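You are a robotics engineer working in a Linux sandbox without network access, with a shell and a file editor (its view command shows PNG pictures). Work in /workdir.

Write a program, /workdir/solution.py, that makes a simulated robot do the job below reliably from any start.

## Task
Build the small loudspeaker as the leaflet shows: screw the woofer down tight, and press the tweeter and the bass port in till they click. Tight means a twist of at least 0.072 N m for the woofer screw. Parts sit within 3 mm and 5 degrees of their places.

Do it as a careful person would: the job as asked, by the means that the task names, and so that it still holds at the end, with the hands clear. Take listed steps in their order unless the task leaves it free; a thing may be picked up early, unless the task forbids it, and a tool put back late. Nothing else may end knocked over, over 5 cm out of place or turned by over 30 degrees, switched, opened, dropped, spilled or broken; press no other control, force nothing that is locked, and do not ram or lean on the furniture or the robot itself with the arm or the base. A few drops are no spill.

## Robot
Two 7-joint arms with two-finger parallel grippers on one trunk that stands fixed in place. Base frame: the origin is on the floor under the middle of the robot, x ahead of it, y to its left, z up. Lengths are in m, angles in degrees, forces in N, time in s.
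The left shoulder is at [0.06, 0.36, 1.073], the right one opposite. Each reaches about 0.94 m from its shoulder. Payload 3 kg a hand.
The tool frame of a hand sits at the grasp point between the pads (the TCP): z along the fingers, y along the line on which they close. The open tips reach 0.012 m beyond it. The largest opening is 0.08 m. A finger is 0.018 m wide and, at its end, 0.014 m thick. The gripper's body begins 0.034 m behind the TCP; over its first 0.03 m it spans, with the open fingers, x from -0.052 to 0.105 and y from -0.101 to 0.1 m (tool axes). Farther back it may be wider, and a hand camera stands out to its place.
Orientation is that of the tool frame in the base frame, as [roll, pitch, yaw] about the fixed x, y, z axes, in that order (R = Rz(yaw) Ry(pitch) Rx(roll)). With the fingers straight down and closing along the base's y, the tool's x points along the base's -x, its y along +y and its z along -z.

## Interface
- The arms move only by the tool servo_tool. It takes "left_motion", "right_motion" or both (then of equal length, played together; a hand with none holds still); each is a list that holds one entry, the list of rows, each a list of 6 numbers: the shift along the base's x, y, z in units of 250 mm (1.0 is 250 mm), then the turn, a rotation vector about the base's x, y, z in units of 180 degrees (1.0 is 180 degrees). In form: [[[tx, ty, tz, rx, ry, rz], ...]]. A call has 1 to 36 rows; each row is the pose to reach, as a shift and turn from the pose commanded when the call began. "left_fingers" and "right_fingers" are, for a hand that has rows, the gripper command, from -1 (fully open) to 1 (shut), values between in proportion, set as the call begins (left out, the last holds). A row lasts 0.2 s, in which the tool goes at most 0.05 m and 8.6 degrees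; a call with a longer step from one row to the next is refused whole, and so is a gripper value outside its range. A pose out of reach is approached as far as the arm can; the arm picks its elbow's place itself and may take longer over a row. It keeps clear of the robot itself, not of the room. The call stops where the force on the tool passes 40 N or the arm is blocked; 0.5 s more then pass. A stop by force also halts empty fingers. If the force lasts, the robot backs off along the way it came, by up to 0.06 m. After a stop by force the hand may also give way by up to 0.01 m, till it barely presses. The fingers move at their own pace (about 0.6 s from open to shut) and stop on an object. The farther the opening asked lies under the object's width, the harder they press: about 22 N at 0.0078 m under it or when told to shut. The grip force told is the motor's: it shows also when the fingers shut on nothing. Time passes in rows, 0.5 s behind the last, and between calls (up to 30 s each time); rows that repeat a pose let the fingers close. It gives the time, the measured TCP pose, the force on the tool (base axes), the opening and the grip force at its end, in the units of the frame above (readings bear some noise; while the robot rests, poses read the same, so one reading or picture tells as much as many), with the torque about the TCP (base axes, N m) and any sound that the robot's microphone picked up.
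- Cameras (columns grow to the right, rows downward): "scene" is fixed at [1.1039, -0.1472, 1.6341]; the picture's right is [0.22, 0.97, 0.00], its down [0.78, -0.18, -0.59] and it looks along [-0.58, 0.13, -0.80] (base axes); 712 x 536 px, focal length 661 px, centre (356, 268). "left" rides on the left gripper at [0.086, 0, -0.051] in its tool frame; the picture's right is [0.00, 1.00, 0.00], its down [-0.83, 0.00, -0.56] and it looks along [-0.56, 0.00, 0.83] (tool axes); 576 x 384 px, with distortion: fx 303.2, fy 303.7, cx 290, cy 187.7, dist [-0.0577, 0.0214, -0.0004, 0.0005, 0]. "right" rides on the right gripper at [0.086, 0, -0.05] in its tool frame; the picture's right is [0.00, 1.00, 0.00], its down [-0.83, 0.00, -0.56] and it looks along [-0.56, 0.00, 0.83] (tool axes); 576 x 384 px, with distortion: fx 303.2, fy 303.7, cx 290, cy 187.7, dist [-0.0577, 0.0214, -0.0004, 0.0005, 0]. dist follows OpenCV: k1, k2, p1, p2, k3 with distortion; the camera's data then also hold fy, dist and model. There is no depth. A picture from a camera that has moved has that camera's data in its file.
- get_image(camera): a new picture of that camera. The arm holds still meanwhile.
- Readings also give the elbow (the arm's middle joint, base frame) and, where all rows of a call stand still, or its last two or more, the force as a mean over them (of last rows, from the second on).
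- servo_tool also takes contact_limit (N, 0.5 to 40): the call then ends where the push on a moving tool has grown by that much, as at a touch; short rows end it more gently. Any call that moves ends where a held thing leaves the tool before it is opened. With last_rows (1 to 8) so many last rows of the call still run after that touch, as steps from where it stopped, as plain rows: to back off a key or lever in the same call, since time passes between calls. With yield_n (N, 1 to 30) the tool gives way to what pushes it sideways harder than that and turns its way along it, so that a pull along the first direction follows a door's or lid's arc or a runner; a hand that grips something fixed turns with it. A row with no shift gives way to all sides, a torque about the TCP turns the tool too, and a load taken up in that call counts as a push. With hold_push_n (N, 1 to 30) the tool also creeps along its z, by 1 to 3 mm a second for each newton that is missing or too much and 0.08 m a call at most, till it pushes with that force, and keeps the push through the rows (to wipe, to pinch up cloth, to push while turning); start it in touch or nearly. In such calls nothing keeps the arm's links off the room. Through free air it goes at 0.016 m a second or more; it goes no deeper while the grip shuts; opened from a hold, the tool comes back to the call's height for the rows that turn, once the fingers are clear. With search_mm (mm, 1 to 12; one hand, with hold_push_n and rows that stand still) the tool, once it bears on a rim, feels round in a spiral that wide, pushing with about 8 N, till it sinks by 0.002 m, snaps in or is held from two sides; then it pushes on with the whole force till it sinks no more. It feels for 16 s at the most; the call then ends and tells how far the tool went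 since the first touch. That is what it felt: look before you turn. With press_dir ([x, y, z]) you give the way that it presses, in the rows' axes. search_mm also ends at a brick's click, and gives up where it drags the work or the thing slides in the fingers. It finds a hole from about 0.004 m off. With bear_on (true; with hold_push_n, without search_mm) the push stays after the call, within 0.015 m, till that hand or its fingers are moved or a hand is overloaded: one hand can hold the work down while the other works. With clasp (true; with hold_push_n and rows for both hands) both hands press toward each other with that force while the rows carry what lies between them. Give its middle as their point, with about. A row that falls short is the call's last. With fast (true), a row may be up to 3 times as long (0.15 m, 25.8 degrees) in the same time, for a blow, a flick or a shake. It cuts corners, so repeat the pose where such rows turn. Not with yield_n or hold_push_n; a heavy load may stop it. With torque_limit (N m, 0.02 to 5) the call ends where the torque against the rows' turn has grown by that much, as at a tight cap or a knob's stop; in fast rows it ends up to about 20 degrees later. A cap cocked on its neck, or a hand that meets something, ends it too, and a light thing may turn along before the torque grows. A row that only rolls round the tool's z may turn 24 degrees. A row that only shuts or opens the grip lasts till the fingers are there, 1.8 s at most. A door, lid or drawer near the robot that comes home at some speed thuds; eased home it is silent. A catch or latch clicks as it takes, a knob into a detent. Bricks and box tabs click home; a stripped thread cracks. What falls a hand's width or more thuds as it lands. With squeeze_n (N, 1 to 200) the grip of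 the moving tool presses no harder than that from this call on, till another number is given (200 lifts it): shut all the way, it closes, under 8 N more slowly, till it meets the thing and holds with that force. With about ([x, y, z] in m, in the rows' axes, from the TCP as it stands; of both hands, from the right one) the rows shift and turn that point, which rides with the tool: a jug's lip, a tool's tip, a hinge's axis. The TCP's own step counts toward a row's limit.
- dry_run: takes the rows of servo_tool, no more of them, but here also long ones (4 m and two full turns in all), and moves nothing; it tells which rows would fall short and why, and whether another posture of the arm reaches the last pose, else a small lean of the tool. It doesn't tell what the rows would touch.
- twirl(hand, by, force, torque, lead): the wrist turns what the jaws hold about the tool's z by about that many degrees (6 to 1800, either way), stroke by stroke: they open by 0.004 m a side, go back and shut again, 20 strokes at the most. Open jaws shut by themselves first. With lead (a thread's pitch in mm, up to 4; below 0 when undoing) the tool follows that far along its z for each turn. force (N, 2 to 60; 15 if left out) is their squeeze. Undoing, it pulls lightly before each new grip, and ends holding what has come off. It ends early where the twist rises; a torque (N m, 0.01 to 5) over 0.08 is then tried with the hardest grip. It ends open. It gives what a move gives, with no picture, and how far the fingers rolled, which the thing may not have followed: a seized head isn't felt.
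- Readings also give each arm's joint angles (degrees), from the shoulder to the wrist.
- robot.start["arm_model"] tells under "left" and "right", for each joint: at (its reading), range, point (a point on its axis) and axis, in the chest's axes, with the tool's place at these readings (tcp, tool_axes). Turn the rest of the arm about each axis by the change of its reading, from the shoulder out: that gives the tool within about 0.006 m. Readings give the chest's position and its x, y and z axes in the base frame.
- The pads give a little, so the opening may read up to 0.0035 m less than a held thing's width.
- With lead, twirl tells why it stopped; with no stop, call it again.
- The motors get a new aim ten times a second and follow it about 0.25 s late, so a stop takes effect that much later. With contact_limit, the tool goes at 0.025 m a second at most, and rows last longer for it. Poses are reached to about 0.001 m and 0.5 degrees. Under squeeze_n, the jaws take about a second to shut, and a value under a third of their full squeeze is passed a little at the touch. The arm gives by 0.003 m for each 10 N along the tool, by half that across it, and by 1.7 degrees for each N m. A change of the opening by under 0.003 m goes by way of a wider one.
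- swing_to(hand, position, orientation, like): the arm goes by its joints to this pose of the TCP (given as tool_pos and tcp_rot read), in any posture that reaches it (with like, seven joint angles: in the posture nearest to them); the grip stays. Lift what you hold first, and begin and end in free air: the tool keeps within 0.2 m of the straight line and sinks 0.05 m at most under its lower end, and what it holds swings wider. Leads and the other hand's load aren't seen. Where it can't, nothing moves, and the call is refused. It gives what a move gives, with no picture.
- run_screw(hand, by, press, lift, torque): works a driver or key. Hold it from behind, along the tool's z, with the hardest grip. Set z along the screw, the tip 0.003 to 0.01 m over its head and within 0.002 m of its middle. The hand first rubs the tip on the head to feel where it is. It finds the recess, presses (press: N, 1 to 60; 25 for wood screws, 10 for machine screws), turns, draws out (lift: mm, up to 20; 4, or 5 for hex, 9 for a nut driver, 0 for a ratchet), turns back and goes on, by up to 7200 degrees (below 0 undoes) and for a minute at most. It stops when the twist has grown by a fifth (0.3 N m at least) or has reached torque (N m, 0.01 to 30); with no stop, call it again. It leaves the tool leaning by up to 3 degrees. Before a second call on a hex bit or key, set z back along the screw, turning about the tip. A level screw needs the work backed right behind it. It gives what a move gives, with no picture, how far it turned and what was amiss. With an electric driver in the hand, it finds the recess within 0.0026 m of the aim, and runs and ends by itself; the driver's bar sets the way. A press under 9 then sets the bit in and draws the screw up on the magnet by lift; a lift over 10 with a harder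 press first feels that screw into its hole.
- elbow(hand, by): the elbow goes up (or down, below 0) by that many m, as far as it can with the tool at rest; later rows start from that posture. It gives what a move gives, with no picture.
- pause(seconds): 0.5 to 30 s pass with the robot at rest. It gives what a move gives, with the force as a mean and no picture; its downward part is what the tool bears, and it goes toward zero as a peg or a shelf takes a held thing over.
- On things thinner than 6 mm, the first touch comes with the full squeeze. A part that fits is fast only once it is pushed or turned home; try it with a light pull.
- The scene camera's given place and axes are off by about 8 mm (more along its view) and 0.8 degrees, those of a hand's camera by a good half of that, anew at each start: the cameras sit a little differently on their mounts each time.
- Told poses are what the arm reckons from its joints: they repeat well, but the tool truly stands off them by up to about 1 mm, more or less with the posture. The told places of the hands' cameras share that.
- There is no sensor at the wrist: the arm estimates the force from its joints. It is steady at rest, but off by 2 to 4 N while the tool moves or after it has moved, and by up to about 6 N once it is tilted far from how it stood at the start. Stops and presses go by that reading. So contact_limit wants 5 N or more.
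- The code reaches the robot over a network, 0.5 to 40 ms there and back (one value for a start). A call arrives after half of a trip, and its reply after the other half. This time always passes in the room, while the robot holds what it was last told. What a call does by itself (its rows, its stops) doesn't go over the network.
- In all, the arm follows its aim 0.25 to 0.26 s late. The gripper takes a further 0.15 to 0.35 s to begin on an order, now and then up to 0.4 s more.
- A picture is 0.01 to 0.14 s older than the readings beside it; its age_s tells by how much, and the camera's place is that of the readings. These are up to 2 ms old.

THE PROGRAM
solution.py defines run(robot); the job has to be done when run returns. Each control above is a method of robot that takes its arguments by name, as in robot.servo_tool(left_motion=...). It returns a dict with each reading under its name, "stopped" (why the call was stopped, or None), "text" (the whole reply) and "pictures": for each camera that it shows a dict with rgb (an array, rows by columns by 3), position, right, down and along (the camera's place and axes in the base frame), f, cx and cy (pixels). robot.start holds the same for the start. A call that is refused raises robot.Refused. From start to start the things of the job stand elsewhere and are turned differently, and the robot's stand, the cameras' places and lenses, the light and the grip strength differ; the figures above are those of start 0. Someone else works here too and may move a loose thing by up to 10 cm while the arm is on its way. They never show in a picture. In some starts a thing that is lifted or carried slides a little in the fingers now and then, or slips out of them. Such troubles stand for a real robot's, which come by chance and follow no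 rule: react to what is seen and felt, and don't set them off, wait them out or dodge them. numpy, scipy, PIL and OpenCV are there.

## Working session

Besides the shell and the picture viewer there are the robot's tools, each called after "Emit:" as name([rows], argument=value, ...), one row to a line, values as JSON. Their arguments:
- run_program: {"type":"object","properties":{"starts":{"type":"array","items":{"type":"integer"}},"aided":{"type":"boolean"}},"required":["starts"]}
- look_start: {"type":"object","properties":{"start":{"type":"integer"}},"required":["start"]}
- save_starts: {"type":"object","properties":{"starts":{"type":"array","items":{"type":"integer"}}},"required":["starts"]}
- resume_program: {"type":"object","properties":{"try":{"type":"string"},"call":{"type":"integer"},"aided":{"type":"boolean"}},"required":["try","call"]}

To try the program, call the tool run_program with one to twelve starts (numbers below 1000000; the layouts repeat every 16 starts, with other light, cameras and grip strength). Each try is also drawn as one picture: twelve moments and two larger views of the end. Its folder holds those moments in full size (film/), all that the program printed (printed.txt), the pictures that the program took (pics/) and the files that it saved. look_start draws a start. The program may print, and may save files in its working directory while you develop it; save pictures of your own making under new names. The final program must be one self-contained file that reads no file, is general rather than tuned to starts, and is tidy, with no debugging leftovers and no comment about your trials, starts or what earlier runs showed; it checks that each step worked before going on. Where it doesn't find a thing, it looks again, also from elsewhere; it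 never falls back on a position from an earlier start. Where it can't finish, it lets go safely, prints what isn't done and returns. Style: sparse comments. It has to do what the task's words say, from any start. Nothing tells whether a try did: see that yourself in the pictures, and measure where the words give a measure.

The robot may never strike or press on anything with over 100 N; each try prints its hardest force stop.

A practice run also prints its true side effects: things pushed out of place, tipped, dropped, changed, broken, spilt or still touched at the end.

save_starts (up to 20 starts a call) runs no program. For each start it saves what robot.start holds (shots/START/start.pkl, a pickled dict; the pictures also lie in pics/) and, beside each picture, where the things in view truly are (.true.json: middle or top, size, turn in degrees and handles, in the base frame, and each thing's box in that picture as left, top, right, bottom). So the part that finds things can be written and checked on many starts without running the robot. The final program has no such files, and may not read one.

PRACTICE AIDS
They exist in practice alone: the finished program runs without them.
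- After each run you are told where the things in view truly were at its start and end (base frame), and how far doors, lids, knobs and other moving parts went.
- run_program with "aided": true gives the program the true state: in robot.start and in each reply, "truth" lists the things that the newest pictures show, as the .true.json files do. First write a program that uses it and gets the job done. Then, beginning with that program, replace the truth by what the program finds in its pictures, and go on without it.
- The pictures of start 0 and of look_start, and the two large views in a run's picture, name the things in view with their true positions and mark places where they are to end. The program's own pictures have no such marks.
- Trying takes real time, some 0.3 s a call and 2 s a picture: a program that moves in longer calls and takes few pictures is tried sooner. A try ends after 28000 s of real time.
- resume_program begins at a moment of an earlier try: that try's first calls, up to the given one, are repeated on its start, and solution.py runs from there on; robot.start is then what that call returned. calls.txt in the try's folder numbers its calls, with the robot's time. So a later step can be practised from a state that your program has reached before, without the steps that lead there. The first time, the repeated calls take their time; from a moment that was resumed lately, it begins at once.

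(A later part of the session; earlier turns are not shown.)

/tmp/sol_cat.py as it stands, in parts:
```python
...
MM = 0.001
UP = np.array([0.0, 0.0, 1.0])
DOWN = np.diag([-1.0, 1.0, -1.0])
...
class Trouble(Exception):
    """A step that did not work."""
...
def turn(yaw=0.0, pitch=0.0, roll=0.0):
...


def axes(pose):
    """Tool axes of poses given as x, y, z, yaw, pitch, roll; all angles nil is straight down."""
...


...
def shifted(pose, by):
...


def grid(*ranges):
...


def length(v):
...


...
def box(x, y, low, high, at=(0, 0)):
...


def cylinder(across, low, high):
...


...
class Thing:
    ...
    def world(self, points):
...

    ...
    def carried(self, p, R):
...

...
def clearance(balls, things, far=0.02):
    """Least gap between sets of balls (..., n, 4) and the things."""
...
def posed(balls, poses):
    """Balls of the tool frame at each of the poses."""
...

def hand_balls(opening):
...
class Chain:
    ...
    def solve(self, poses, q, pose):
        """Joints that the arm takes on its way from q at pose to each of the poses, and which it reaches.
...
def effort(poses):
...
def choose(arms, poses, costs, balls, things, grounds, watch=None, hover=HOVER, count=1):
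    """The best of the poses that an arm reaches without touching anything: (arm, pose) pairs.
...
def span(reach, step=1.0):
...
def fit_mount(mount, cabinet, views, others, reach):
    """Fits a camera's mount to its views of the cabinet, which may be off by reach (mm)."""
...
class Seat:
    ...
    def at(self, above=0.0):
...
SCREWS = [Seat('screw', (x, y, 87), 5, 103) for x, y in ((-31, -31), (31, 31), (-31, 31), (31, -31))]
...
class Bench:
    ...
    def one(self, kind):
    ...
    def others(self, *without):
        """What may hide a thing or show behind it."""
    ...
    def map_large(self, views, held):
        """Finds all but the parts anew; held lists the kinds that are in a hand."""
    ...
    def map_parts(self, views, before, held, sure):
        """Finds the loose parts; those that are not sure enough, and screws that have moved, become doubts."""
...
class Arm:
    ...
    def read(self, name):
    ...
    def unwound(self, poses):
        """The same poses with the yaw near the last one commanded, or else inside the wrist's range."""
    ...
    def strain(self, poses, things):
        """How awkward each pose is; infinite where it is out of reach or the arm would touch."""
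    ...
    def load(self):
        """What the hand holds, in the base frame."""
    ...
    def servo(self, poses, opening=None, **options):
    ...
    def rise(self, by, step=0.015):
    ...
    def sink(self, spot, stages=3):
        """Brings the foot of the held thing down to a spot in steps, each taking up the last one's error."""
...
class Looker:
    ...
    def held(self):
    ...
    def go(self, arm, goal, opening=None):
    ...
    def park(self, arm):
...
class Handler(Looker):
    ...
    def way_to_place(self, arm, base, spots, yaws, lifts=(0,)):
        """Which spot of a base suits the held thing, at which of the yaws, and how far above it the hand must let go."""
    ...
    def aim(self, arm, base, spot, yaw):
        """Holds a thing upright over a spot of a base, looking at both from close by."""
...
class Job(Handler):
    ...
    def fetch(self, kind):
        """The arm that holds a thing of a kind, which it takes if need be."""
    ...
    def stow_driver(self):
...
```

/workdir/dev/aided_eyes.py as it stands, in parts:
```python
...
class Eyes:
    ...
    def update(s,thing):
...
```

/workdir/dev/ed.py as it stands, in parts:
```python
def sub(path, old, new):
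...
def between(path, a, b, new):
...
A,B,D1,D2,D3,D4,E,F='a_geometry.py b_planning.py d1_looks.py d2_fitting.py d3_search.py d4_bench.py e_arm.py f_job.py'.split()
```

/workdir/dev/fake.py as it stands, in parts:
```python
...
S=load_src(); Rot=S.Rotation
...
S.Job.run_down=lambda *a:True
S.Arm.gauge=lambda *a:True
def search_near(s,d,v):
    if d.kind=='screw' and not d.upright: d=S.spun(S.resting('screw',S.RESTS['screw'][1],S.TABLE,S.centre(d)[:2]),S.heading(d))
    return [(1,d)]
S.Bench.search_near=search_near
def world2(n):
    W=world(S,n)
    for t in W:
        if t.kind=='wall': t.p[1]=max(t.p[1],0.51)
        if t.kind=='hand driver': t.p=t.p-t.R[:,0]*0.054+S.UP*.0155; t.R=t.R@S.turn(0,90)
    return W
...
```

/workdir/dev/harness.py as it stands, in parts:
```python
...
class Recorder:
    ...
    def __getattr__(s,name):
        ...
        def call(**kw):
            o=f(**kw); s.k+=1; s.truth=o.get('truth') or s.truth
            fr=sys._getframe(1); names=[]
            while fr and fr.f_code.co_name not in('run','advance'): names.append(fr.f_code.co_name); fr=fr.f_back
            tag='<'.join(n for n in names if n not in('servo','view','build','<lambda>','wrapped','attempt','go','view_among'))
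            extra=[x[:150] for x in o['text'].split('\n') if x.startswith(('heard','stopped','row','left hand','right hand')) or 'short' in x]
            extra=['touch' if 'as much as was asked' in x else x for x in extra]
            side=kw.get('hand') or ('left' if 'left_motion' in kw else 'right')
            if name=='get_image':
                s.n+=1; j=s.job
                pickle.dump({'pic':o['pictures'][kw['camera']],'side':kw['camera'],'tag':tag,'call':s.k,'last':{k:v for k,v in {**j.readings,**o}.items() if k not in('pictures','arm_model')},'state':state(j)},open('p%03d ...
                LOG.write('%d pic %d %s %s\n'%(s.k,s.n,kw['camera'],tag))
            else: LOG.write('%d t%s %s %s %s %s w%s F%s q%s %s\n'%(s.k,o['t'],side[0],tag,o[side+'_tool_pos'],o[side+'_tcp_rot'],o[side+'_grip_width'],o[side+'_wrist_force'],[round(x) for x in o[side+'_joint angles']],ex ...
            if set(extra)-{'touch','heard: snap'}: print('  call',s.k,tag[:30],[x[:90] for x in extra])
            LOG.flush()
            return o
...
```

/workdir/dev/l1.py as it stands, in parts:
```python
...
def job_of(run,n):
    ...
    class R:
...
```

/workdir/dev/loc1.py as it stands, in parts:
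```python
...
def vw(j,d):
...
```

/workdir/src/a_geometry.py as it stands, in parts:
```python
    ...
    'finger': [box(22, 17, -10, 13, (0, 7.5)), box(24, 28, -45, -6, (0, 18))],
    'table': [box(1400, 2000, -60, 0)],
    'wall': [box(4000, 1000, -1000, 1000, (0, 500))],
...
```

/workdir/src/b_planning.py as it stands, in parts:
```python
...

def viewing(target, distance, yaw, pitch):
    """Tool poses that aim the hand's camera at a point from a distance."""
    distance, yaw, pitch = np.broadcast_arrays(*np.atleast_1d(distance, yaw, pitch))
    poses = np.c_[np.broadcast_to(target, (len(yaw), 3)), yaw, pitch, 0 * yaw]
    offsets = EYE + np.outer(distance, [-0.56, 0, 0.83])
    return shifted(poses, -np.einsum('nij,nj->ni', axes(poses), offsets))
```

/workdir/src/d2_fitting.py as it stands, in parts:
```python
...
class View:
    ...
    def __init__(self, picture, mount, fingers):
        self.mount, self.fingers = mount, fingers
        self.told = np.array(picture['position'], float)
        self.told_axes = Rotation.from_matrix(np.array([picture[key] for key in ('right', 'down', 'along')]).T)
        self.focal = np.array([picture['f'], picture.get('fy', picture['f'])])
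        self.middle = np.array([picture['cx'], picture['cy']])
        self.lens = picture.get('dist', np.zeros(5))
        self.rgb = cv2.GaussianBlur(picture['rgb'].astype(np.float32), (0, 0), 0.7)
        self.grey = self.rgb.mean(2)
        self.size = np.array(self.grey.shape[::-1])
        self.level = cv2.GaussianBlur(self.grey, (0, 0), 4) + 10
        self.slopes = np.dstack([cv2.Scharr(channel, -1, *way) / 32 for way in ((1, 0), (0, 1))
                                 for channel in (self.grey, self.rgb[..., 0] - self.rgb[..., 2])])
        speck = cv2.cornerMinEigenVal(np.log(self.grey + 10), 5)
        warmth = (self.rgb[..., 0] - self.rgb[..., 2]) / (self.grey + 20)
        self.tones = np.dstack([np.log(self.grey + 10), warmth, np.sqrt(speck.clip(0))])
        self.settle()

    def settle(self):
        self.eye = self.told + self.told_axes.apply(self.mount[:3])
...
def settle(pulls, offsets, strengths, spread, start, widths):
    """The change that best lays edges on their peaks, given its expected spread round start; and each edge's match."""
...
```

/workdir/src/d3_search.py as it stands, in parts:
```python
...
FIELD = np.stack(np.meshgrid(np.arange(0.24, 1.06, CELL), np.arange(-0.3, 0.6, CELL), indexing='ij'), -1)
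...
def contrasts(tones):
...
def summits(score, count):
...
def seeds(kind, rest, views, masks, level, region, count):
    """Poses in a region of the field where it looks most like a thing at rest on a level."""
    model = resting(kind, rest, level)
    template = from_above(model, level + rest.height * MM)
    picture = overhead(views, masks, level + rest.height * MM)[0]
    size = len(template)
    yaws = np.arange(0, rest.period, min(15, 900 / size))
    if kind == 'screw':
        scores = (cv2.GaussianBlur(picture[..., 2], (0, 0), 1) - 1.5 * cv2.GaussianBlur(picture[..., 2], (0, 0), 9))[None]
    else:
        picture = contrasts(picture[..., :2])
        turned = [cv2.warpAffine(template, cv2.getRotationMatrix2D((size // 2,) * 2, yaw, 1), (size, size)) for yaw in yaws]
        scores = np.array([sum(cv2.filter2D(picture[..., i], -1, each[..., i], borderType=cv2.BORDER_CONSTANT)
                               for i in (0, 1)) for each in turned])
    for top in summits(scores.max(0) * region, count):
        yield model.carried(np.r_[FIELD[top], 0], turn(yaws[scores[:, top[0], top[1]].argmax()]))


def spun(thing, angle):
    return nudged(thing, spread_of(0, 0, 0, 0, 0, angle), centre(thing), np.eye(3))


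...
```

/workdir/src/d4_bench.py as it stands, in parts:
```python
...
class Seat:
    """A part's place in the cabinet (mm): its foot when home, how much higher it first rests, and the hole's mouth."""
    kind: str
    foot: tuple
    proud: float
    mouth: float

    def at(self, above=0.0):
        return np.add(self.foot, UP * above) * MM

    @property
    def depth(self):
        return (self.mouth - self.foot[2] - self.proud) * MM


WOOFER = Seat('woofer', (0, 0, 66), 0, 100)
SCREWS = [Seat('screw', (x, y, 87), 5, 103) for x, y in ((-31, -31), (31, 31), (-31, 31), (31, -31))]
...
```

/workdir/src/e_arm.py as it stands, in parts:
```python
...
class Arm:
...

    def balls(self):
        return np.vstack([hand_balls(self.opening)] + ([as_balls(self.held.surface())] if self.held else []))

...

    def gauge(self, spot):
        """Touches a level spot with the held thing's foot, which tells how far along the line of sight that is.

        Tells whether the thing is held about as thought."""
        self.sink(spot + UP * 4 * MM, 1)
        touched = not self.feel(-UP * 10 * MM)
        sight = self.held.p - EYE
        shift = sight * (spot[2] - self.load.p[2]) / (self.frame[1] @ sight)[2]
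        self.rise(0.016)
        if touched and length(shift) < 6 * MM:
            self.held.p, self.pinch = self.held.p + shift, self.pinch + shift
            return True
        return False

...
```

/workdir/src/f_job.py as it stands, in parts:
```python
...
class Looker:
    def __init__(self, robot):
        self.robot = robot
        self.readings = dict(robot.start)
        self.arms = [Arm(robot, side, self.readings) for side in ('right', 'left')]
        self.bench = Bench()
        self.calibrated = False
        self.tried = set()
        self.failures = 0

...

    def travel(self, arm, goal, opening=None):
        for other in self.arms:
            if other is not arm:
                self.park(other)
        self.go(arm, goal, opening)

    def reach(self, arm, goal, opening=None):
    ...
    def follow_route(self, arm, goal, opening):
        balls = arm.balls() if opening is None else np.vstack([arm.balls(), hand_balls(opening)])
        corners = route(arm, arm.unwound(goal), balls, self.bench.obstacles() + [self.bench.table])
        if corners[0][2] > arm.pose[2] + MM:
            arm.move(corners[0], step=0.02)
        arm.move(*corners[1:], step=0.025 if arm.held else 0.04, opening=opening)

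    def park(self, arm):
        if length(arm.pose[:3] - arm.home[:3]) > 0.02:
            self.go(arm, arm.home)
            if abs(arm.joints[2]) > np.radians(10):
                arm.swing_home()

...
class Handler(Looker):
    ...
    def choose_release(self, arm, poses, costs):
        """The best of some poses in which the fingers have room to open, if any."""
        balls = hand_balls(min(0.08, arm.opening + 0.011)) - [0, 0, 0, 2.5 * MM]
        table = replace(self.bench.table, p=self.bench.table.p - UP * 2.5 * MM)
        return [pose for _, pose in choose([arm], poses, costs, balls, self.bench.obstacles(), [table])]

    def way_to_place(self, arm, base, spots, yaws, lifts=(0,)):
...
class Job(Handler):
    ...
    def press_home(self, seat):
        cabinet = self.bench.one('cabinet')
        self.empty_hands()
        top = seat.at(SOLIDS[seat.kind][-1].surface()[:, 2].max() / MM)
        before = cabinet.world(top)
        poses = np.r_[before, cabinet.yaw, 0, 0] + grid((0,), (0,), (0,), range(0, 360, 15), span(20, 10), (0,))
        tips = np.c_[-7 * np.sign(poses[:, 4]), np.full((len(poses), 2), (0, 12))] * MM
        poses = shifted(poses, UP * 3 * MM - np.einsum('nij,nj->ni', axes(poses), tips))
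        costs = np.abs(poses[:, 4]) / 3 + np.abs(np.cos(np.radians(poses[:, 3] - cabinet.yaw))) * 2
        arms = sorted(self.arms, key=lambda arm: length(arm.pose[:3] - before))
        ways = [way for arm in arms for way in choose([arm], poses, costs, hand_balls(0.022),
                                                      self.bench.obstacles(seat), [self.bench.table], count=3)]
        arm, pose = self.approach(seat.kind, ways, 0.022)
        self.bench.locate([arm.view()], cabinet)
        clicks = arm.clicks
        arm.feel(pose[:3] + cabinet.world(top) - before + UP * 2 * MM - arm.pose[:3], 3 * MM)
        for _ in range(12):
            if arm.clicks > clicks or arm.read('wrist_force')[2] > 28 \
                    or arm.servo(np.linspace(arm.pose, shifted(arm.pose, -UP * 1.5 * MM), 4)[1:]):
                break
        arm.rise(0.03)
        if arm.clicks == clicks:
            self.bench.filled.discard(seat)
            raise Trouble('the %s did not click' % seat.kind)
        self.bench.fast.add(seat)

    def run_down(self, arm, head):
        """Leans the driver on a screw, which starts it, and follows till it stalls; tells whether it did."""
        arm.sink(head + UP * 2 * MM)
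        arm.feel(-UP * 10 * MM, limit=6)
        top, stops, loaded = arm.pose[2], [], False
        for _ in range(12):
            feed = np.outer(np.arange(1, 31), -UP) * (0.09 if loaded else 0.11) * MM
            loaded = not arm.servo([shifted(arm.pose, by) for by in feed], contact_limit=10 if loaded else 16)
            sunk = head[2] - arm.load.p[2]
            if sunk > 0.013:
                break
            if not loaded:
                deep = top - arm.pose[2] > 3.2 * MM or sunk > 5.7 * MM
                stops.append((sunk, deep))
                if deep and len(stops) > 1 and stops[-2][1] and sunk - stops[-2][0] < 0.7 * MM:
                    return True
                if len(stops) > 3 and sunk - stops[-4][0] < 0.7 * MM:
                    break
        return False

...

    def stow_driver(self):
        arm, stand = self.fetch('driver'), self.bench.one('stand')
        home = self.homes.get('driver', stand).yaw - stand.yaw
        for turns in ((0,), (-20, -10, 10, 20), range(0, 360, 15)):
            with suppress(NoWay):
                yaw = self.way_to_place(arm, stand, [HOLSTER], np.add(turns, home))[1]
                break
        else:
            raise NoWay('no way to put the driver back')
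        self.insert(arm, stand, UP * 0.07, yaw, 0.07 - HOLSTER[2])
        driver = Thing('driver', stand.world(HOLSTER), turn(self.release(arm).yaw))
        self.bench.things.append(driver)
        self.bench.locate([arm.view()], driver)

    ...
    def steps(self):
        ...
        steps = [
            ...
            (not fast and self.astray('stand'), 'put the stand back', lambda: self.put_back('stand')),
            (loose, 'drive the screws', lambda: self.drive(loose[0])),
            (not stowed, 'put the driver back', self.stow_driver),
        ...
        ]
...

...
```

```bash
cd /workdir/dev && cat tw.py | head -30; cat > mem.py <<'EOF'
import resource,sys,time
rss=lambda:resource.getrusage(resource.RUSAGE_SELF).ru_maxrss//1024
from loc1 import *
print('base',rss())
run=sys.argv[1]; j,d=job_of(run,17); views=[]
for n in range(1,18):
    d=pk(run,n); j.readings.update(d['last']); views.append(vw(j,d))
print('views',rss()); t0=time.time()
cab=j.bench.one('cabinet'); arm=j.arms[0]
for reach in(6,2): S.fit_mount(arm.mount,cab,[v for v in views if v.mount is arm.mount],j.bench.others(cab),reach)
print('mount',rss(),time.time()-t0); b=j.bench; before=b.things
b.map_large(views,[]); print('large',rss(),time.time()-t0)
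b.map_parts(views,before,[],S.SURE); print('parts',rss(),time.time()-t0,[t.kind for t in b.things])
EOF
python mem.py 076_start201; grep -n "\.rgb\|\.grey" ../src/*.py
```

```text
import sys,json,pickle,time,glob
import numpy as np
def load_src(*names):
    g={'__name__':'sol'}
    import types; m=types.ModuleType('sol'); sys.modules['sol']=m
    src=''.join(open(f).read() for f in sorted(glob.glob('/workdir/src/*.py')) if not names or f.split('/')[-1][0] in names)
    open('/tmp/sol_cat.py','w').write(src)
    exec(compile(src,'/tmp/sol_cat.py','exec'),m.__dict__); return m
def truth(s):
    seen={}
    for c in ['scene','left','right']:
        for t in json.load(open(f'/workdir/shots/{s}/pics/000_{c}.true.json'))['things']:
            seen[(t['name'],tuple(t['centre']))]=t
    return list(seen.values())
SH={5:.1,6:.1,7:.05,10:.1,13:.1}
KIND={'loudspeaker cabinet':'cabinet','woofer':'woofer','tweeter':'tweeter','bass port':'port','woofer screw':'screw','yellow screwdriver block':'stand','woofer screw block':'block','cross screwdriver':'hand driver','loudspeaker leaflet':'leaflet','electric cross screwdriver':'driver'}
def world(S,s):
    sh=SH.get(s%16,0); W=[]
    for t in truth(s%16):
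        k=KIND.get(t['name'])
        if not k: continue
        p=np.array([*t['centre'][:2],0.73]); R=S.turn(t['yaw'])
        if k=='driver': p[2]=0.736
        if k=='hand driver': p=p-R[:,0]*0.048
        if k=='leaflet':
            W.append(S.Thing('wall',p+[0,0.15,0])); p=p-R[:,1]*0.0965; R=R@S.turn(0,0,60)
        W.append(S.Thing(k,p,R))
    have={t.kind for t in W}
    if 'stand' not in have:
        d=[t for t in W if t.kind=='driver']
base 84
views 276
mount 278 0.40912747383117676
large 509 11.249080657958984
parts 509 16.281364917755127 ['cabinet', 'leaflet', 'stand', 'driver', 'block', 'rack', 'hand driver', 'wall', 'woofer', 'port', 'tweeter', 'screw', 'screw', 'screw']
../src/d2_fitting.py:19:        self.rgb = cv2.GaussianBlur(picture['rgb'].astype(np.float32), (0, 0), 0.7)
../src/d2_fitting.py:20:        self.grey = self.rgb.mean(2)
../src/d2_fitting.py:21:        self.size = np.array(self.grey.shape[::-1])
../src/d2_fitting.py:22:        self.level = cv2.GaussianBlur(self.grey, (0, 0), 4) + 10
../src/d2_fitting.py:24:                                 for channel in (self.grey, self.rgb[..., 0] - self.rgb[..., 2])])
../src/d2_fitting.py:25:        speck = cv2.cornerMinEigenVal(np.log(self.grey + 10), 5)
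../src/d2_fitting.py:26:        warmth = (self.rgb[..., 0] - self.rgb[..., 2]) / (self.grey + 20)
../src/d2_fitting.py:27:        self.tones = np.dstack([np.log(self.grey + 10), warmth, np.sqrt(speck.clip(0))])
../src/d2_fitting.py:47:        mask = np.ones(self.grey.shape, np.float32)
```

```bash
cd /workdir/dev && cat > e_tmp.py <<'EOF'
from ed import *
between(D2,"        self.rgb = cv2.GaussianBlur(","        self.settle()\n\n    def settle","""        rgb = cv2.GaussianBlur(picture['rgb'].astype(np.float32), (0, 0), 0.7)
        grey, warmth = rgb.mean(2), rgb[..., 0] - rgb[..., 2]
        self.size = np.array(grey.shape[::-1])
        self.level = cv2.GaussianBlur(grey, (0, 0), 4) + 10
        self.slopes = np.dstack([cv2.Scharr(channel, -1, *way) / 32 for way in ((1, 0), (0, 1)) for channel in (grey, warmth)])
        speck = cv2.cornerMinEigenVal(np.log(grey + 10), 5)
        self.tones = np.dstack([np.log(grey + 10), warmth / (grey + 20), np.sqrt(speck.clip(0))])
""")
sub(D2,"np.ones(self.grey.shape, np.float32)","np.ones_like(self.level)")
between(D3,"    size = len(template)\n","\n\ndef spun(","""    size, yaws = len(template), np.zeros(picture.shape[:2])
    if kind == 'screw':
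        scores = cv2.GaussianBlur(picture[..., 2], (0, 0), 1) - 1.5 * cv2.GaussianBlur(picture[..., 2], (0, 0), 9)
    else:
        picture, scores = contrasts(picture[..., :2]), np.zeros(yaws.shape, np.float32)
        for yaw in np.arange(0, rest.period, min(15, 900 / size)):
            turned = cv2.warpAffine(template, cv2.getRotationMatrix2D((size // 2,) * 2, yaw, 1), (size, size))
            score = sum(cv2.filter2D(picture[..., i], -1, turned[..., i], borderType=cv2.BORDER_CONSTANT) for i in (0, 1))
            yaws[score > scores], scores = yaw, np.maximum(score, scores)
    for top in summits(scores * region, count):
        yield model.carried(np.r_[FIELD[top], 0], turn(yaws[top]))
""")
EOF
cat ed.py; python e_tmp.py; sed -n 15,32p ../src/d2_fitting.py; grep -n "def seeds" -A22 ../src/d3_search.py; python mem.py 076_start201
```

```text
def sub(path, old, new):
    path='/workdir/src/'+path; s=open(path).read(); assert s.count(old)==1, (path, s.count(old), old); open(path,'w').write(s.replace(old,new))
def between(path, a, b, new):
    path='/workdir/src/'+path; s=open(path).read(); assert s.count(a)==1,(path,a); i=s.index(a); j=s.index(b,i); open(path,'w').write(s[:i]+new+s[j:])
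A,B,D1,D2,D3,D4,E,F='a_geometry.py b_planning.py d1_looks.py d2_fitting.py d3_search.py d4_bench.py e_arm.py f_job.py'.split()
        self.told_axes = Rotation.from_matrix(np.array([picture[key] for key in ('right', 'down', 'along')]).T)
        self.focal = np.array([picture['f'], picture.get('fy', picture['f'])])
        self.middle = np.array([picture['cx'], picture['cy']])
        self.lens = picture.get('dist', np.zeros(5))
        rgb = cv2.GaussianBlur(picture['rgb'].astype(np.float32), (0, 0), 0.7)
        grey, warmth = rgb.mean(2), rgb[..., 0] - rgb[..., 2]
        self.size = np.array(grey.shape[::-1])
        self.level = cv2.GaussianBlur(grey, (0, 0), 4) + 10
        self.slopes = np.dstack([cv2.Scharr(channel, -1, *way) / 32 for way in ((1, 0), (0, 1)) for channel in (grey, warmth)])
        speck = cv2.cornerMinEigenVal(np.log(grey + 10), 5)
        self.tones = np.dstack([np.log(grey + 10), warmth / (grey + 20), np.sqrt(speck.clip(0))])
        self.settle()

    def settle(self):
        self.eye = self.told + self.told_axes.apply(self.mount[:3])
        self.axes = (self.told_axes * Rotation.from_rotvec(self.mount[3:])).as_matrix()

    def pixels(self, points):
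87:def seeds(kind, rest, views, masks, level, region, count):
88-    """Poses in a region of the field where it looks most like a thing at rest on a level."""
89-    model = resting(kind, rest, level)
90-    template = from_above(model, level + rest.height * MM)
91-    picture = overhead(views, masks, level + rest.height * MM)[0]
92-    size, yaws = len(template), np.zeros(picture.shape[:2])
93-    if kind == 'screw':
94-        scores = cv2.GaussianBlur(picture[..., 2], (0, 0), 1) - 1.5 * cv2.GaussianBlur(picture[..., 2], (0, 0), 9)
95-    else:
96-        picture, scores = contrasts(picture[..., :2]), np.zeros(yaws.shape, np.float32)
97-        for yaw in np.arange(0, rest.period, min(15, 900 / size)):
98-            turned = cv2.warpAffine(template, cv2.getRotationMatrix2D((size // 2,) * 2, yaw, 1), (size, size))
99-            score = sum(cv2.filter2D(picture[..., i], -1, turned[..., i], borderType=cv2.BORDER_CONSTANT) for i in (0, 1))
100-            yaws[score > scores], scores = yaw, np.maximum(score, scores)
101-    for top in summits(scores * region, count):
102-        yield model.carried(np.r_[FIELD[top], 0], turn(yaws[top]))
103-
104-
105-def spun(thing, angle):
106-    return nudged(thing, spread_of(0, 0, 0, 0, 0, angle), centre(thing), np.eye(3))
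107-
108-
109-def near(thing, views, others, reach, angles=(0,)):
base 84
views 222
mount 223 0.4194173812866211
large 264 10.81993317604065
parts 264 15.857773780822754 ['cabinet', 'leaflet', 'stand', 'driver', 'block', 'rack', 'hand driver', 'wall', 'woofer', 'port', 'tweeter', 'screw', 'screw', 'screw']
```

```bash
cd /workdir/dev && cat > e_tmp.py <<'EOF'
from ed import *
sub(A,"""    'table': [box(1400""","""    'hand': [box(26, 110, -45, 13), box(60, 206, -155, -34), box(160, 36, -98, -45, (27, 0)), cylinder(110, -330, -150)],
    'table': [box(1400""")
sub(E,"""    def balls(self):
""","""    @property
    def parked(self):
        return length(self.pose[:3] - self.home[:3]) < 0.02

    def balls(self):
""")
sub(E,"""    def gauge(self, spot):
""","""    def bear_down(self, force, clicks=np.inf):
        \"\"\"Pushes down till the force reads that high, or till so many clicks have been heard.\"\"\"
        for _ in range(12):
            if self.clicks >= clicks or self.read('wrist_force')[2] > force \\
                    or self.servo(np.linspace(self.pose, shifted(self.pose, -UP * 1.5 * MM), 4)[1:]):
                break

    def gauge(self, spot):
""")
sub(B,"""def viewing(target""","""def pressings(spot, yaws, pitches):
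    \"\"\"Tool poses with the lower edge of the fingertips just above a spot.\"\"\"
    poses = grid((0,), (0,), (0,), yaws, pitches, (0,))
    tips = np.c_[-7 * np.sign(poses[:, 4]), np.full((len(poses), 2), (0, 12))] * MM
    return shifted(poses, spot + UP * 3 * MM - np.einsum('nij,nj->ni', axes(poses), tips))


def viewing(target""")
sub(F,"""        self.calibrated = False
""","""        self.helper = None
        self.calibrated = False
""")
sub(F,"""    def travel(self, arm, goal, opening=None):
        for other in self.arms:
            if other is not arm:
                self.park(other)
        self.go(arm, goal, opening)
""","""    def other(self, arm):
        return self.arms[arm is self.arms[0]]

    def obstacles(self, arm):
        \"\"\"What an arm must keep clear of: the things, and the other hand with its load unless it is parked.\"\"\"
        other = self.other(arm)
        hand = [] if other.parked else [Thing('hand', *other.frame)] + ([other.load] if other.held else [])
        return self.bench.obstacles() + hand

    def travel(self, arm, goal, opening=None):
        if not self.helper:
            self.park(self.other(arm))
        self.go(arm, goal, opening)
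""")
sub(F,"balls, self.bench.obstacles() + [self.bench.table])","balls, self.obstacles(arm) + [self.bench.table])")
sub(F,"        if length(arm.pose[:3] - arm.home[:3]) > 0.02:\n","        if not arm.parked:\n")
sub(F,"""        return [pose for _, pose in choose([arm], poses, costs, balls, self.bench.obstacles(), [table])]
""","""        things = self.obstacles(arm) if self.helper else self.bench.obstacles()
        return [pose for _, pose in choose([arm], poses, costs, balls, things, [table])]
""")
between(F,"        poses = np.r_[before, cabinet.yaw, 0, 0] + grid(","        costs = np.abs(poses[:, 4]) / 3","""        poses = pressings(before, cabinet.yaw + np.arange(0, 360, 15), span(20, 10))
""")
between(F,"        for _ in range(12):\n            if arm.clicks > clicks or","        arm.rise(0.03)\n        if arm.clicks == clicks","""        arm.bear_down(28, clicks + 1)
""")
between(F,"    def run_down(self, arm, head):","    def stow_driver(self):","""    def steady(self, helper):
        \"\"\"Sets the free hand on the cabinet's end, leaning away from the driver; gives the force reading in free air.\"\"\"
        cabinet = self.bench.one('cabinet')
        heads = [cabinet.world(seat.at(20)) for seat in SCREWS]
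        # The driver is planned for a little nearer to this hand than it will be.
        nearer = cabinet.R[:, 1] * helper.sign * 0.02
        things = self.obstacles(helper) + [Thing('driver', head + nearer, cabinet.R) for head in heads] + [
            Thing('hand', head + nearer + UP * 0.19, cabinet.R @ DOWN) for head in heads]
        poses = pressings(cabinet.world([0, helper.sign * 0.083, 0.1]), cabinet.yaw + np.add.outer(span(20, 10), (90, 270)).ravel(),
                          span(50, 5))
        ways = choose([helper], poses, effort(poses), hand_balls(0.046), [thing for thing in things if thing is not cabinet],
                      [cabinet, self.bench.table], count=4)
        for _, pose in ways:
            with suppress(NoWay):
                self.go(helper, shifted(pose, UP * 0.015), 0.046)
                self.helper, free = helper, helper.read('wrist_force')[2]
                if helper.feel(-UP * 0.025, 3 * MM):
                    raise Trouble('the cabinet is not where it was seen')
                return free
        return -np.inf

    def run_down(self, arm, head, hold):
        \"\"\"Leans the driver on a screw, which starts it, and follows till it stalls; tells whether it did.\"\"\"
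        arm.sink(head + UP * 2 * MM)
        arm.feel(-UP * 10 * MM, limit=6)
        top, stops, loaded = arm.pose[2], [], False
        for _ in range(12):
            self.other(arm).bear_down(hold)
            feed = np.outer(np.arange(1, 31), -UP) * (0.09 if loaded else 0.11) * MM
            loaded = not arm.servo([shifted(arm.pose, by) for by in feed], contact_limit=10 if loaded else 16)
            sunk = head[2] - arm.load.p[2]
            if sunk > 0.013:
                break
            if not loaded:
                deep = top - arm.pose[2] > 3.2 * MM or sunk > 5.7 * MM
                stops.append((sunk, deep))
                if deep and len(stops) > 1 and stops[-2][1] and sunk - stops[-2][0] < 0.7 * MM:
                    return True
                if len(stops) > 3 and sunk - stops[-4][0] < 0.7 * MM:
                    break
        return False

    def drive(self, arm, seat, hold):
        cabinet, head = self.bench.one('cabinet'), seat.at(seat.proud + 20)
        yaw = self.way_to_place(arm, cabinet, [head], range(0, 360, 15))[1]
        for _ in range(2):
            self.aim(arm, cabinet, head, yaw)
            stalled = self.run_down(arm, cabinet.world(head), hold)
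            arm.rise(0.028)
            if stalled:
                self.bench.fast.add(seat)
                self.checked = False
                return
        self.bench.filled.discard(seat)
        raise Trouble('the driver did not take the screw')

    def drive_screws(self, seats):
        \"\"\"The free hand holds the cabinet down meanwhile, since the driver would spin it round on a tight screw.\"\"\"
        arm = self.fetch('driver')
        if arm.held.R[2, 2] > -0.96:
            return self.stow_driver()
        try:
            hold = self.steady(self.other(arm)) + 14
            self.other(arm).bear_down(hold)
            for seat in seats:
                self.drive(arm, seat, hold)
        finally:
            if self.helper:
                self.helper = None
                self.other(arm).rise(0.022, 4 * MM)

""")
sub(F,"lambda: self.drive(loose[0])","lambda: self.drive_screws(loose)")
EOF
python e_tmp.py; sed -i 's/lambda r,j,a,h:note(.run_down./lambda r,j,a,h,*x:note('"'run_down'"'/' harness.py; grep -n "run_down" harness.py
python - <<'EOF'
s=open('/workdir/dev/harness.py').read()
s=s.replace("""[round(x) for x in o[side+'_joint angles']],extra or ''))""","""[round(x) for x in o[side+'_joint angles']],str(extra or '')+(' T%s other F%s'%(o[side+'_ft_torque'],o.get(s.job.other(s.job.arms[side=='left']).side+'_wrist_force')) if s.job.helper else '')))""")
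open('/workdir/dev/harness.py','w').write(s)
s=open('/workdir/dev/fake.py').read()
s=s.replace("S.Arm.gauge=lambda *a:True","""S.Arm.gauge=lambda *a:True
_feel=S.Arm.feel
def feel(s,*a,**k):
    if sys._getframe(1).f_code.co_name=='steady':
        _feel(s,-S.UP*.018); print('STEADY',s.side,s.pose[3:].round(),np.degrees(s.joints).round(),end=' '); return False
    return _feel(s,*a,**k)
S.Arm.feel=feel
def bear(s,force,clicks=None):
    if clicks: s.clicks=clicks
S.Arm.bear_down=bear""")
open('/workdir/dev/fake.py','w').write(s)
EOF
(python fake.py 0 1 2 3 4 5 6 7 > /tmp/fk1.txt 2>&1 & python fake.py 8 9 10 11 12 13 14 15 > /tmp/fk2.txt 2>&1; wait); cat /tmp/fk1.txt /tmp/fk2.txt | sed 's/.:\(woof\|scre\|cabi\|port\|twee\) \[[^]]*\] //g' | cut -c1-250
```

```text
69:    spy(Job,'run_down',lambda r,j,a,h,*x:note('run_down',r,'sunk %.1f'%((h[2]-a.load.p[2])*1000)))
== 0 l:driv [26, 0, 0] The loudspeaker is built.
   calls 199 time 12 {}
== 1 l:driv [-9, 0, 0] The loudspeaker is built.
   calls 189 time 11 {}
== 2 l:driv [-7, 0, 0] r:driv [-7, 0, 0] l:driv [-7, 0, 0] The loudspeaker is built.
   calls 198 time 12 {}
== 3 l:driv [-17, 0, 0] The loudspeaker is built.
   calls 182 time 10 {}
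== 4 l:driv [23, 0, 0] The loudspeaker is built.
   calls 180 time 10 {}
== 5 l:driv [-16, 0, 0] l:driv [-16, 0, 0] l:driv [-16, 0, 0] The loudspeaker is built.
   calls 229 time 16 {}
== 6 l:driv [0, 0, 0] The loudspeaker is built.
   calls 180 time 10 {}
== 7 l:driv [6, 0, 0] The loudspeaker is built.
   calls 196 time 12 {}
== 8 l:driv [8, 0, 0] The loudspeaker is built.
   calls 198 time 12 {}
== 9 l:driv [13, 0, 0] l:driv [13, 0, 0] l:driv [13, 0, 0] The loudspeaker is built.
   calls 217 time 14 {}
== 10 l:driv [8, 0, 0] The loudspeaker is built.
   calls 197 time 14 {}
== 11 l:driv [28, 0, 0] l:driv [28, 0, 0] l:driv [28, 0, 0] The loudspeaker is built.
   calls 201 time 14 {}
== 12 l:driv [-13, 0, 0] The loudspeaker is built.
   calls 190 time 12 {}
== 13 l:driv [-21, 0, 0] l:driv [-21, 0, 0] l:driv [-21, 0, 0] The loudspeaker is built.
   calls 197 time 11 {}
== 14 l:driv [-4, 0, 0] l:driv [-4, 0, 0] l:driv [-4, 0, 0] The loudspeaker is built.
   calls 200 time 12 {}
== 15 l:driv [-6, 0, 0] l:driv [-6, 0, 0] l:driv [-6, 0, 0] The loudspeaker is built.
   calls 197 time 11 {}
```

```bash
cd /workdir/dev && grep " pic " ../runs/076_start200/log.txt | sed -n 43,47p; cat > sd1.py <<'EOF'
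from loc1 import *
j,d=job_of('076_start200',45); helper=j.arms[0]; cab=j.bench.one('cabinet')
heads=[cab.world(s.at(20)) for s in S.SCREWS]
for sp in(.083,):
  P=S.pressings(cab.world([0,-sp,.1]),cab.yaw+np.array([90,270]),S.span(50,5)); H=S.posed(S.hand_balls(.046),P)
  D=[S.Thing('driver',h,cab.R) for h in heads]; Hd=[S.Thing('hand',h+S.UP*.19,cab.R@S.DOWN) for h in heads]
  own=helper.unwound(P); st=helper.strain(own,j.bench.obstacles()); st2=helper.strain(own,D+Hd)
  for i,p in enumerate(P):
    if abs(p[4])>=20: print(p[3:5],'drv %.0f hand %.0f cab %.1f things %.0f'%tuple(1000*S.clearance(H[i],t,.1) for t in(D,Hd,[cab],j.bench.obstacles(cab))),'strain %.1f %.1f'%(st[i],st2[i]))
EOF
python sd1.py
```

```text
176 pic 43 right fit
180 pic 44 left grasp<take<fetch<drive
185 pic 45 left take<fetch<drive
188 pic 46 left aim<drive
205 pic 47 left aim<drive
[ 99.01 -50.  ] drv 39 hand 82 cab 2.7 things 54 strain 0.3 inf
[ 99.01 -45.  ] drv 33 hand 66 cab 2.8 things 54 strain 0.2 inf
[ 99.01 -40.  ] drv 28 hand 50 cab 2.9 things 54 strain 0.1 inf
[ 99.01 -35.  ] drv 23 hand 32 cab 3.0 things 54 strain 0.0 inf
[ 99.01 -30.  ] drv 18 hand 11 cab 3.1 things 54 strain 0.0 inf
[ 99.01 -25.  ] drv 13 hand -9 cab 3.1 things 54 strain 0.0 inf
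[ 99.01 -20.  ] drv 10 hand -29 cab 3.2 things 54 strain 0.0 inf
[99.01 20.  ] drv -42 hand -44 cab 3.2 things 54 strain 0.0 inf
[99.01 25.  ] drv -42 hand -37 cab 3.1 things 54 strain 0.0 inf
[99.01 30.  ] drv -42 hand -34 cab 3.1 things 54 strain 0.0 inf
[99.01 35.  ] drv -42 hand -34 cab 3.0 things 54 strain 0.1 inf
[99.01 40.  ] drv -42 hand -34 cab 2.9 things 54 strain 0.1 inf
[99.01 45.  ] drv -42 hand -30 cab 2.8 things 54 strain 0.1 inf
[99.01 50.  ] drv -39 hand -20 cab 2.7 things 54 strain 0.1 inf
[279.01 -50.  ] drv -39 hand -20 cab -28.2 things 54 strain inf inf
[279.01 -45.  ] drv -42 hand -30 cab -18.8 things 54 strain inf inf
[279.01 -40.  ] drv -42 hand -34 cab -9.4 things 54 strain inf inf
[279.01 -35.  ] drv -42 hand -34 cab 0.2 things 54 strain inf inf
[279.01 -30.  ] drv -42 hand -34 cab 3.1 things 54 strain inf inf
[279.01 -25.  ] drv -42 hand -37 cab 3.1 things 54 strain inf inf
[279.01 -20.  ] drv -42 hand -44 cab 3.2 things 54 strain inf inf
[279.01  20.  ] drv -1 hand -29 cab 3.2 things 54 strain 0.1 inf
[279.01  25.  ] drv -6 hand -9 cab 3.1 things 54 strain 0.1 inf
[279.01  30.  ] drv -6 hand 11 cab 3.1 things 54 strain 0.1 inf
[279.01  35.  ] drv -6 hand 32 cab 3.0 things 54 strain 0.1 inf
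[279.01  40.  ] drv -6 hand 40 cab 2.9 things 54 strain 0.1 inf
[279.01  45.  ] drv -1 hand 38 cab 2.8 things 54 strain 0.1 inf
[279.01  50.  ] drv 10 hand 36 cab 2.7 things 54 strain 0.1 inf
```

```bash
cd /workdir/dev && cat >> sd1.py <<'EOF'
q,ok=helper.chain.solve(own,helper.joints,helper.pose); Bl=helper.chain.balls(q)
for i in(0,2,4,-1,-3):
    print(P[i,3:5],np.degrees(q[i]).round(),ok[i]); print(np.c_[(Bl[i]-[*cab.p[:2],.83,0])*1000,[1000*S.clearance(b[None],Hd,.2) for b in Bl[i]]].round().T)
EOF
python sd1.py | tail -30
```

```text
[ 99.01 -50.  ] [  43.   28.  -29.  125.   81.   63. -144.] True
[[ -27.   18.   44.   10.  -42. -116. -168.    9.   11. -290. -363.]
 [-211. -181. -164. -158. -166. -188. -195. -220. -236. -221. -236.]
 [ 199.  226.  242.  303.  354.  390.  441.  173.  186.  489.  522.]
 [  58.   55.   50.   45.   45.   65.   65.   54.   54.   85.   85.]
 [  19.   -7.  -16.  -21.  -21.   33.   94.   49.   56.  183.  200.]]
[ 99.01 -40.  ] [  35.   23.  -16.  126.   71.   49. -136.] True
[[ -40.   -2.   20.  -13.  -62. -129. -178.   -0.    2. -296. -369.]
 [-184. -145. -123. -126. -145. -183. -202. -193. -206. -240. -264.]
 [ 212.  238.  254.  316.  367.  404.  455.  191.  207.  501.  533.]
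 [  58.   55.   50.   45.   45.   65.   65.   54.   54.   85.   85.]
 [ -12.  -46.  -49.  -57.  -18.   47.  106.   15.   20.  199.  200.]]
[ 99.01 -30.  ] [  28.   21.   -5.  128.   57.   38. -124.] True
[[ -54.  -28.  -12.  -44.  -86. -142. -185.  -11.   -9. -299. -370.]
 [-161. -114.  -86.  -94. -123. -175. -204. -166. -176. -252. -281.]
 [ 217.  241.  256.  318.  370.  409.  461.  203.  221.  507.  537.]
 [  58.   55.   50.   45.   45.   65.   65.   54.   54.   85.   85.]
 [ -30.  -65.  -74.  -48.    2.   57.  111.  -14.  -14.  200.  200.]]
[279.01  50.  ] [  3.  25.  14. 126.  68.  48.  40.] True
[[ -31.   11.   36.    8.  -37. -104. -149.    7.    9. -266. -337.]
 [-214. -183. -164. -177. -202. -243. -269. -222. -237. -306. -329.]
 [ 196.  225.  243.  306.  357.  393.  444.  171.  185.  495.  529.]
 [  58.   55.   50.   45.   45.   65.   65.   54.   54.   85.   85.]
 [  23.   -7.  -16.   -3.   15.   62.  126.   51.   58.  200.  200.]]
[279.01  40.  ] [  5.  23.  15. 128.  60.  39.  49.] True
[[ -44.  -10.   10.  -19.  -61. -120. -162.   -3.   -0. -277. -348.]
 [-189. -149. -125. -139. -170. -221. -252. -195. -208. -298. -326.]
 [ 208.  237.  254.  316.  367.  403.  454.  189.  205.  502.  534.]
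 [  58.   55.   50.   45.   45.   65.   65.   54.   54.   85.   85.]
 [  -5.  -44.  -59.  -44.   -7.   59.  129.   18.   22.  200.  200.]]
```

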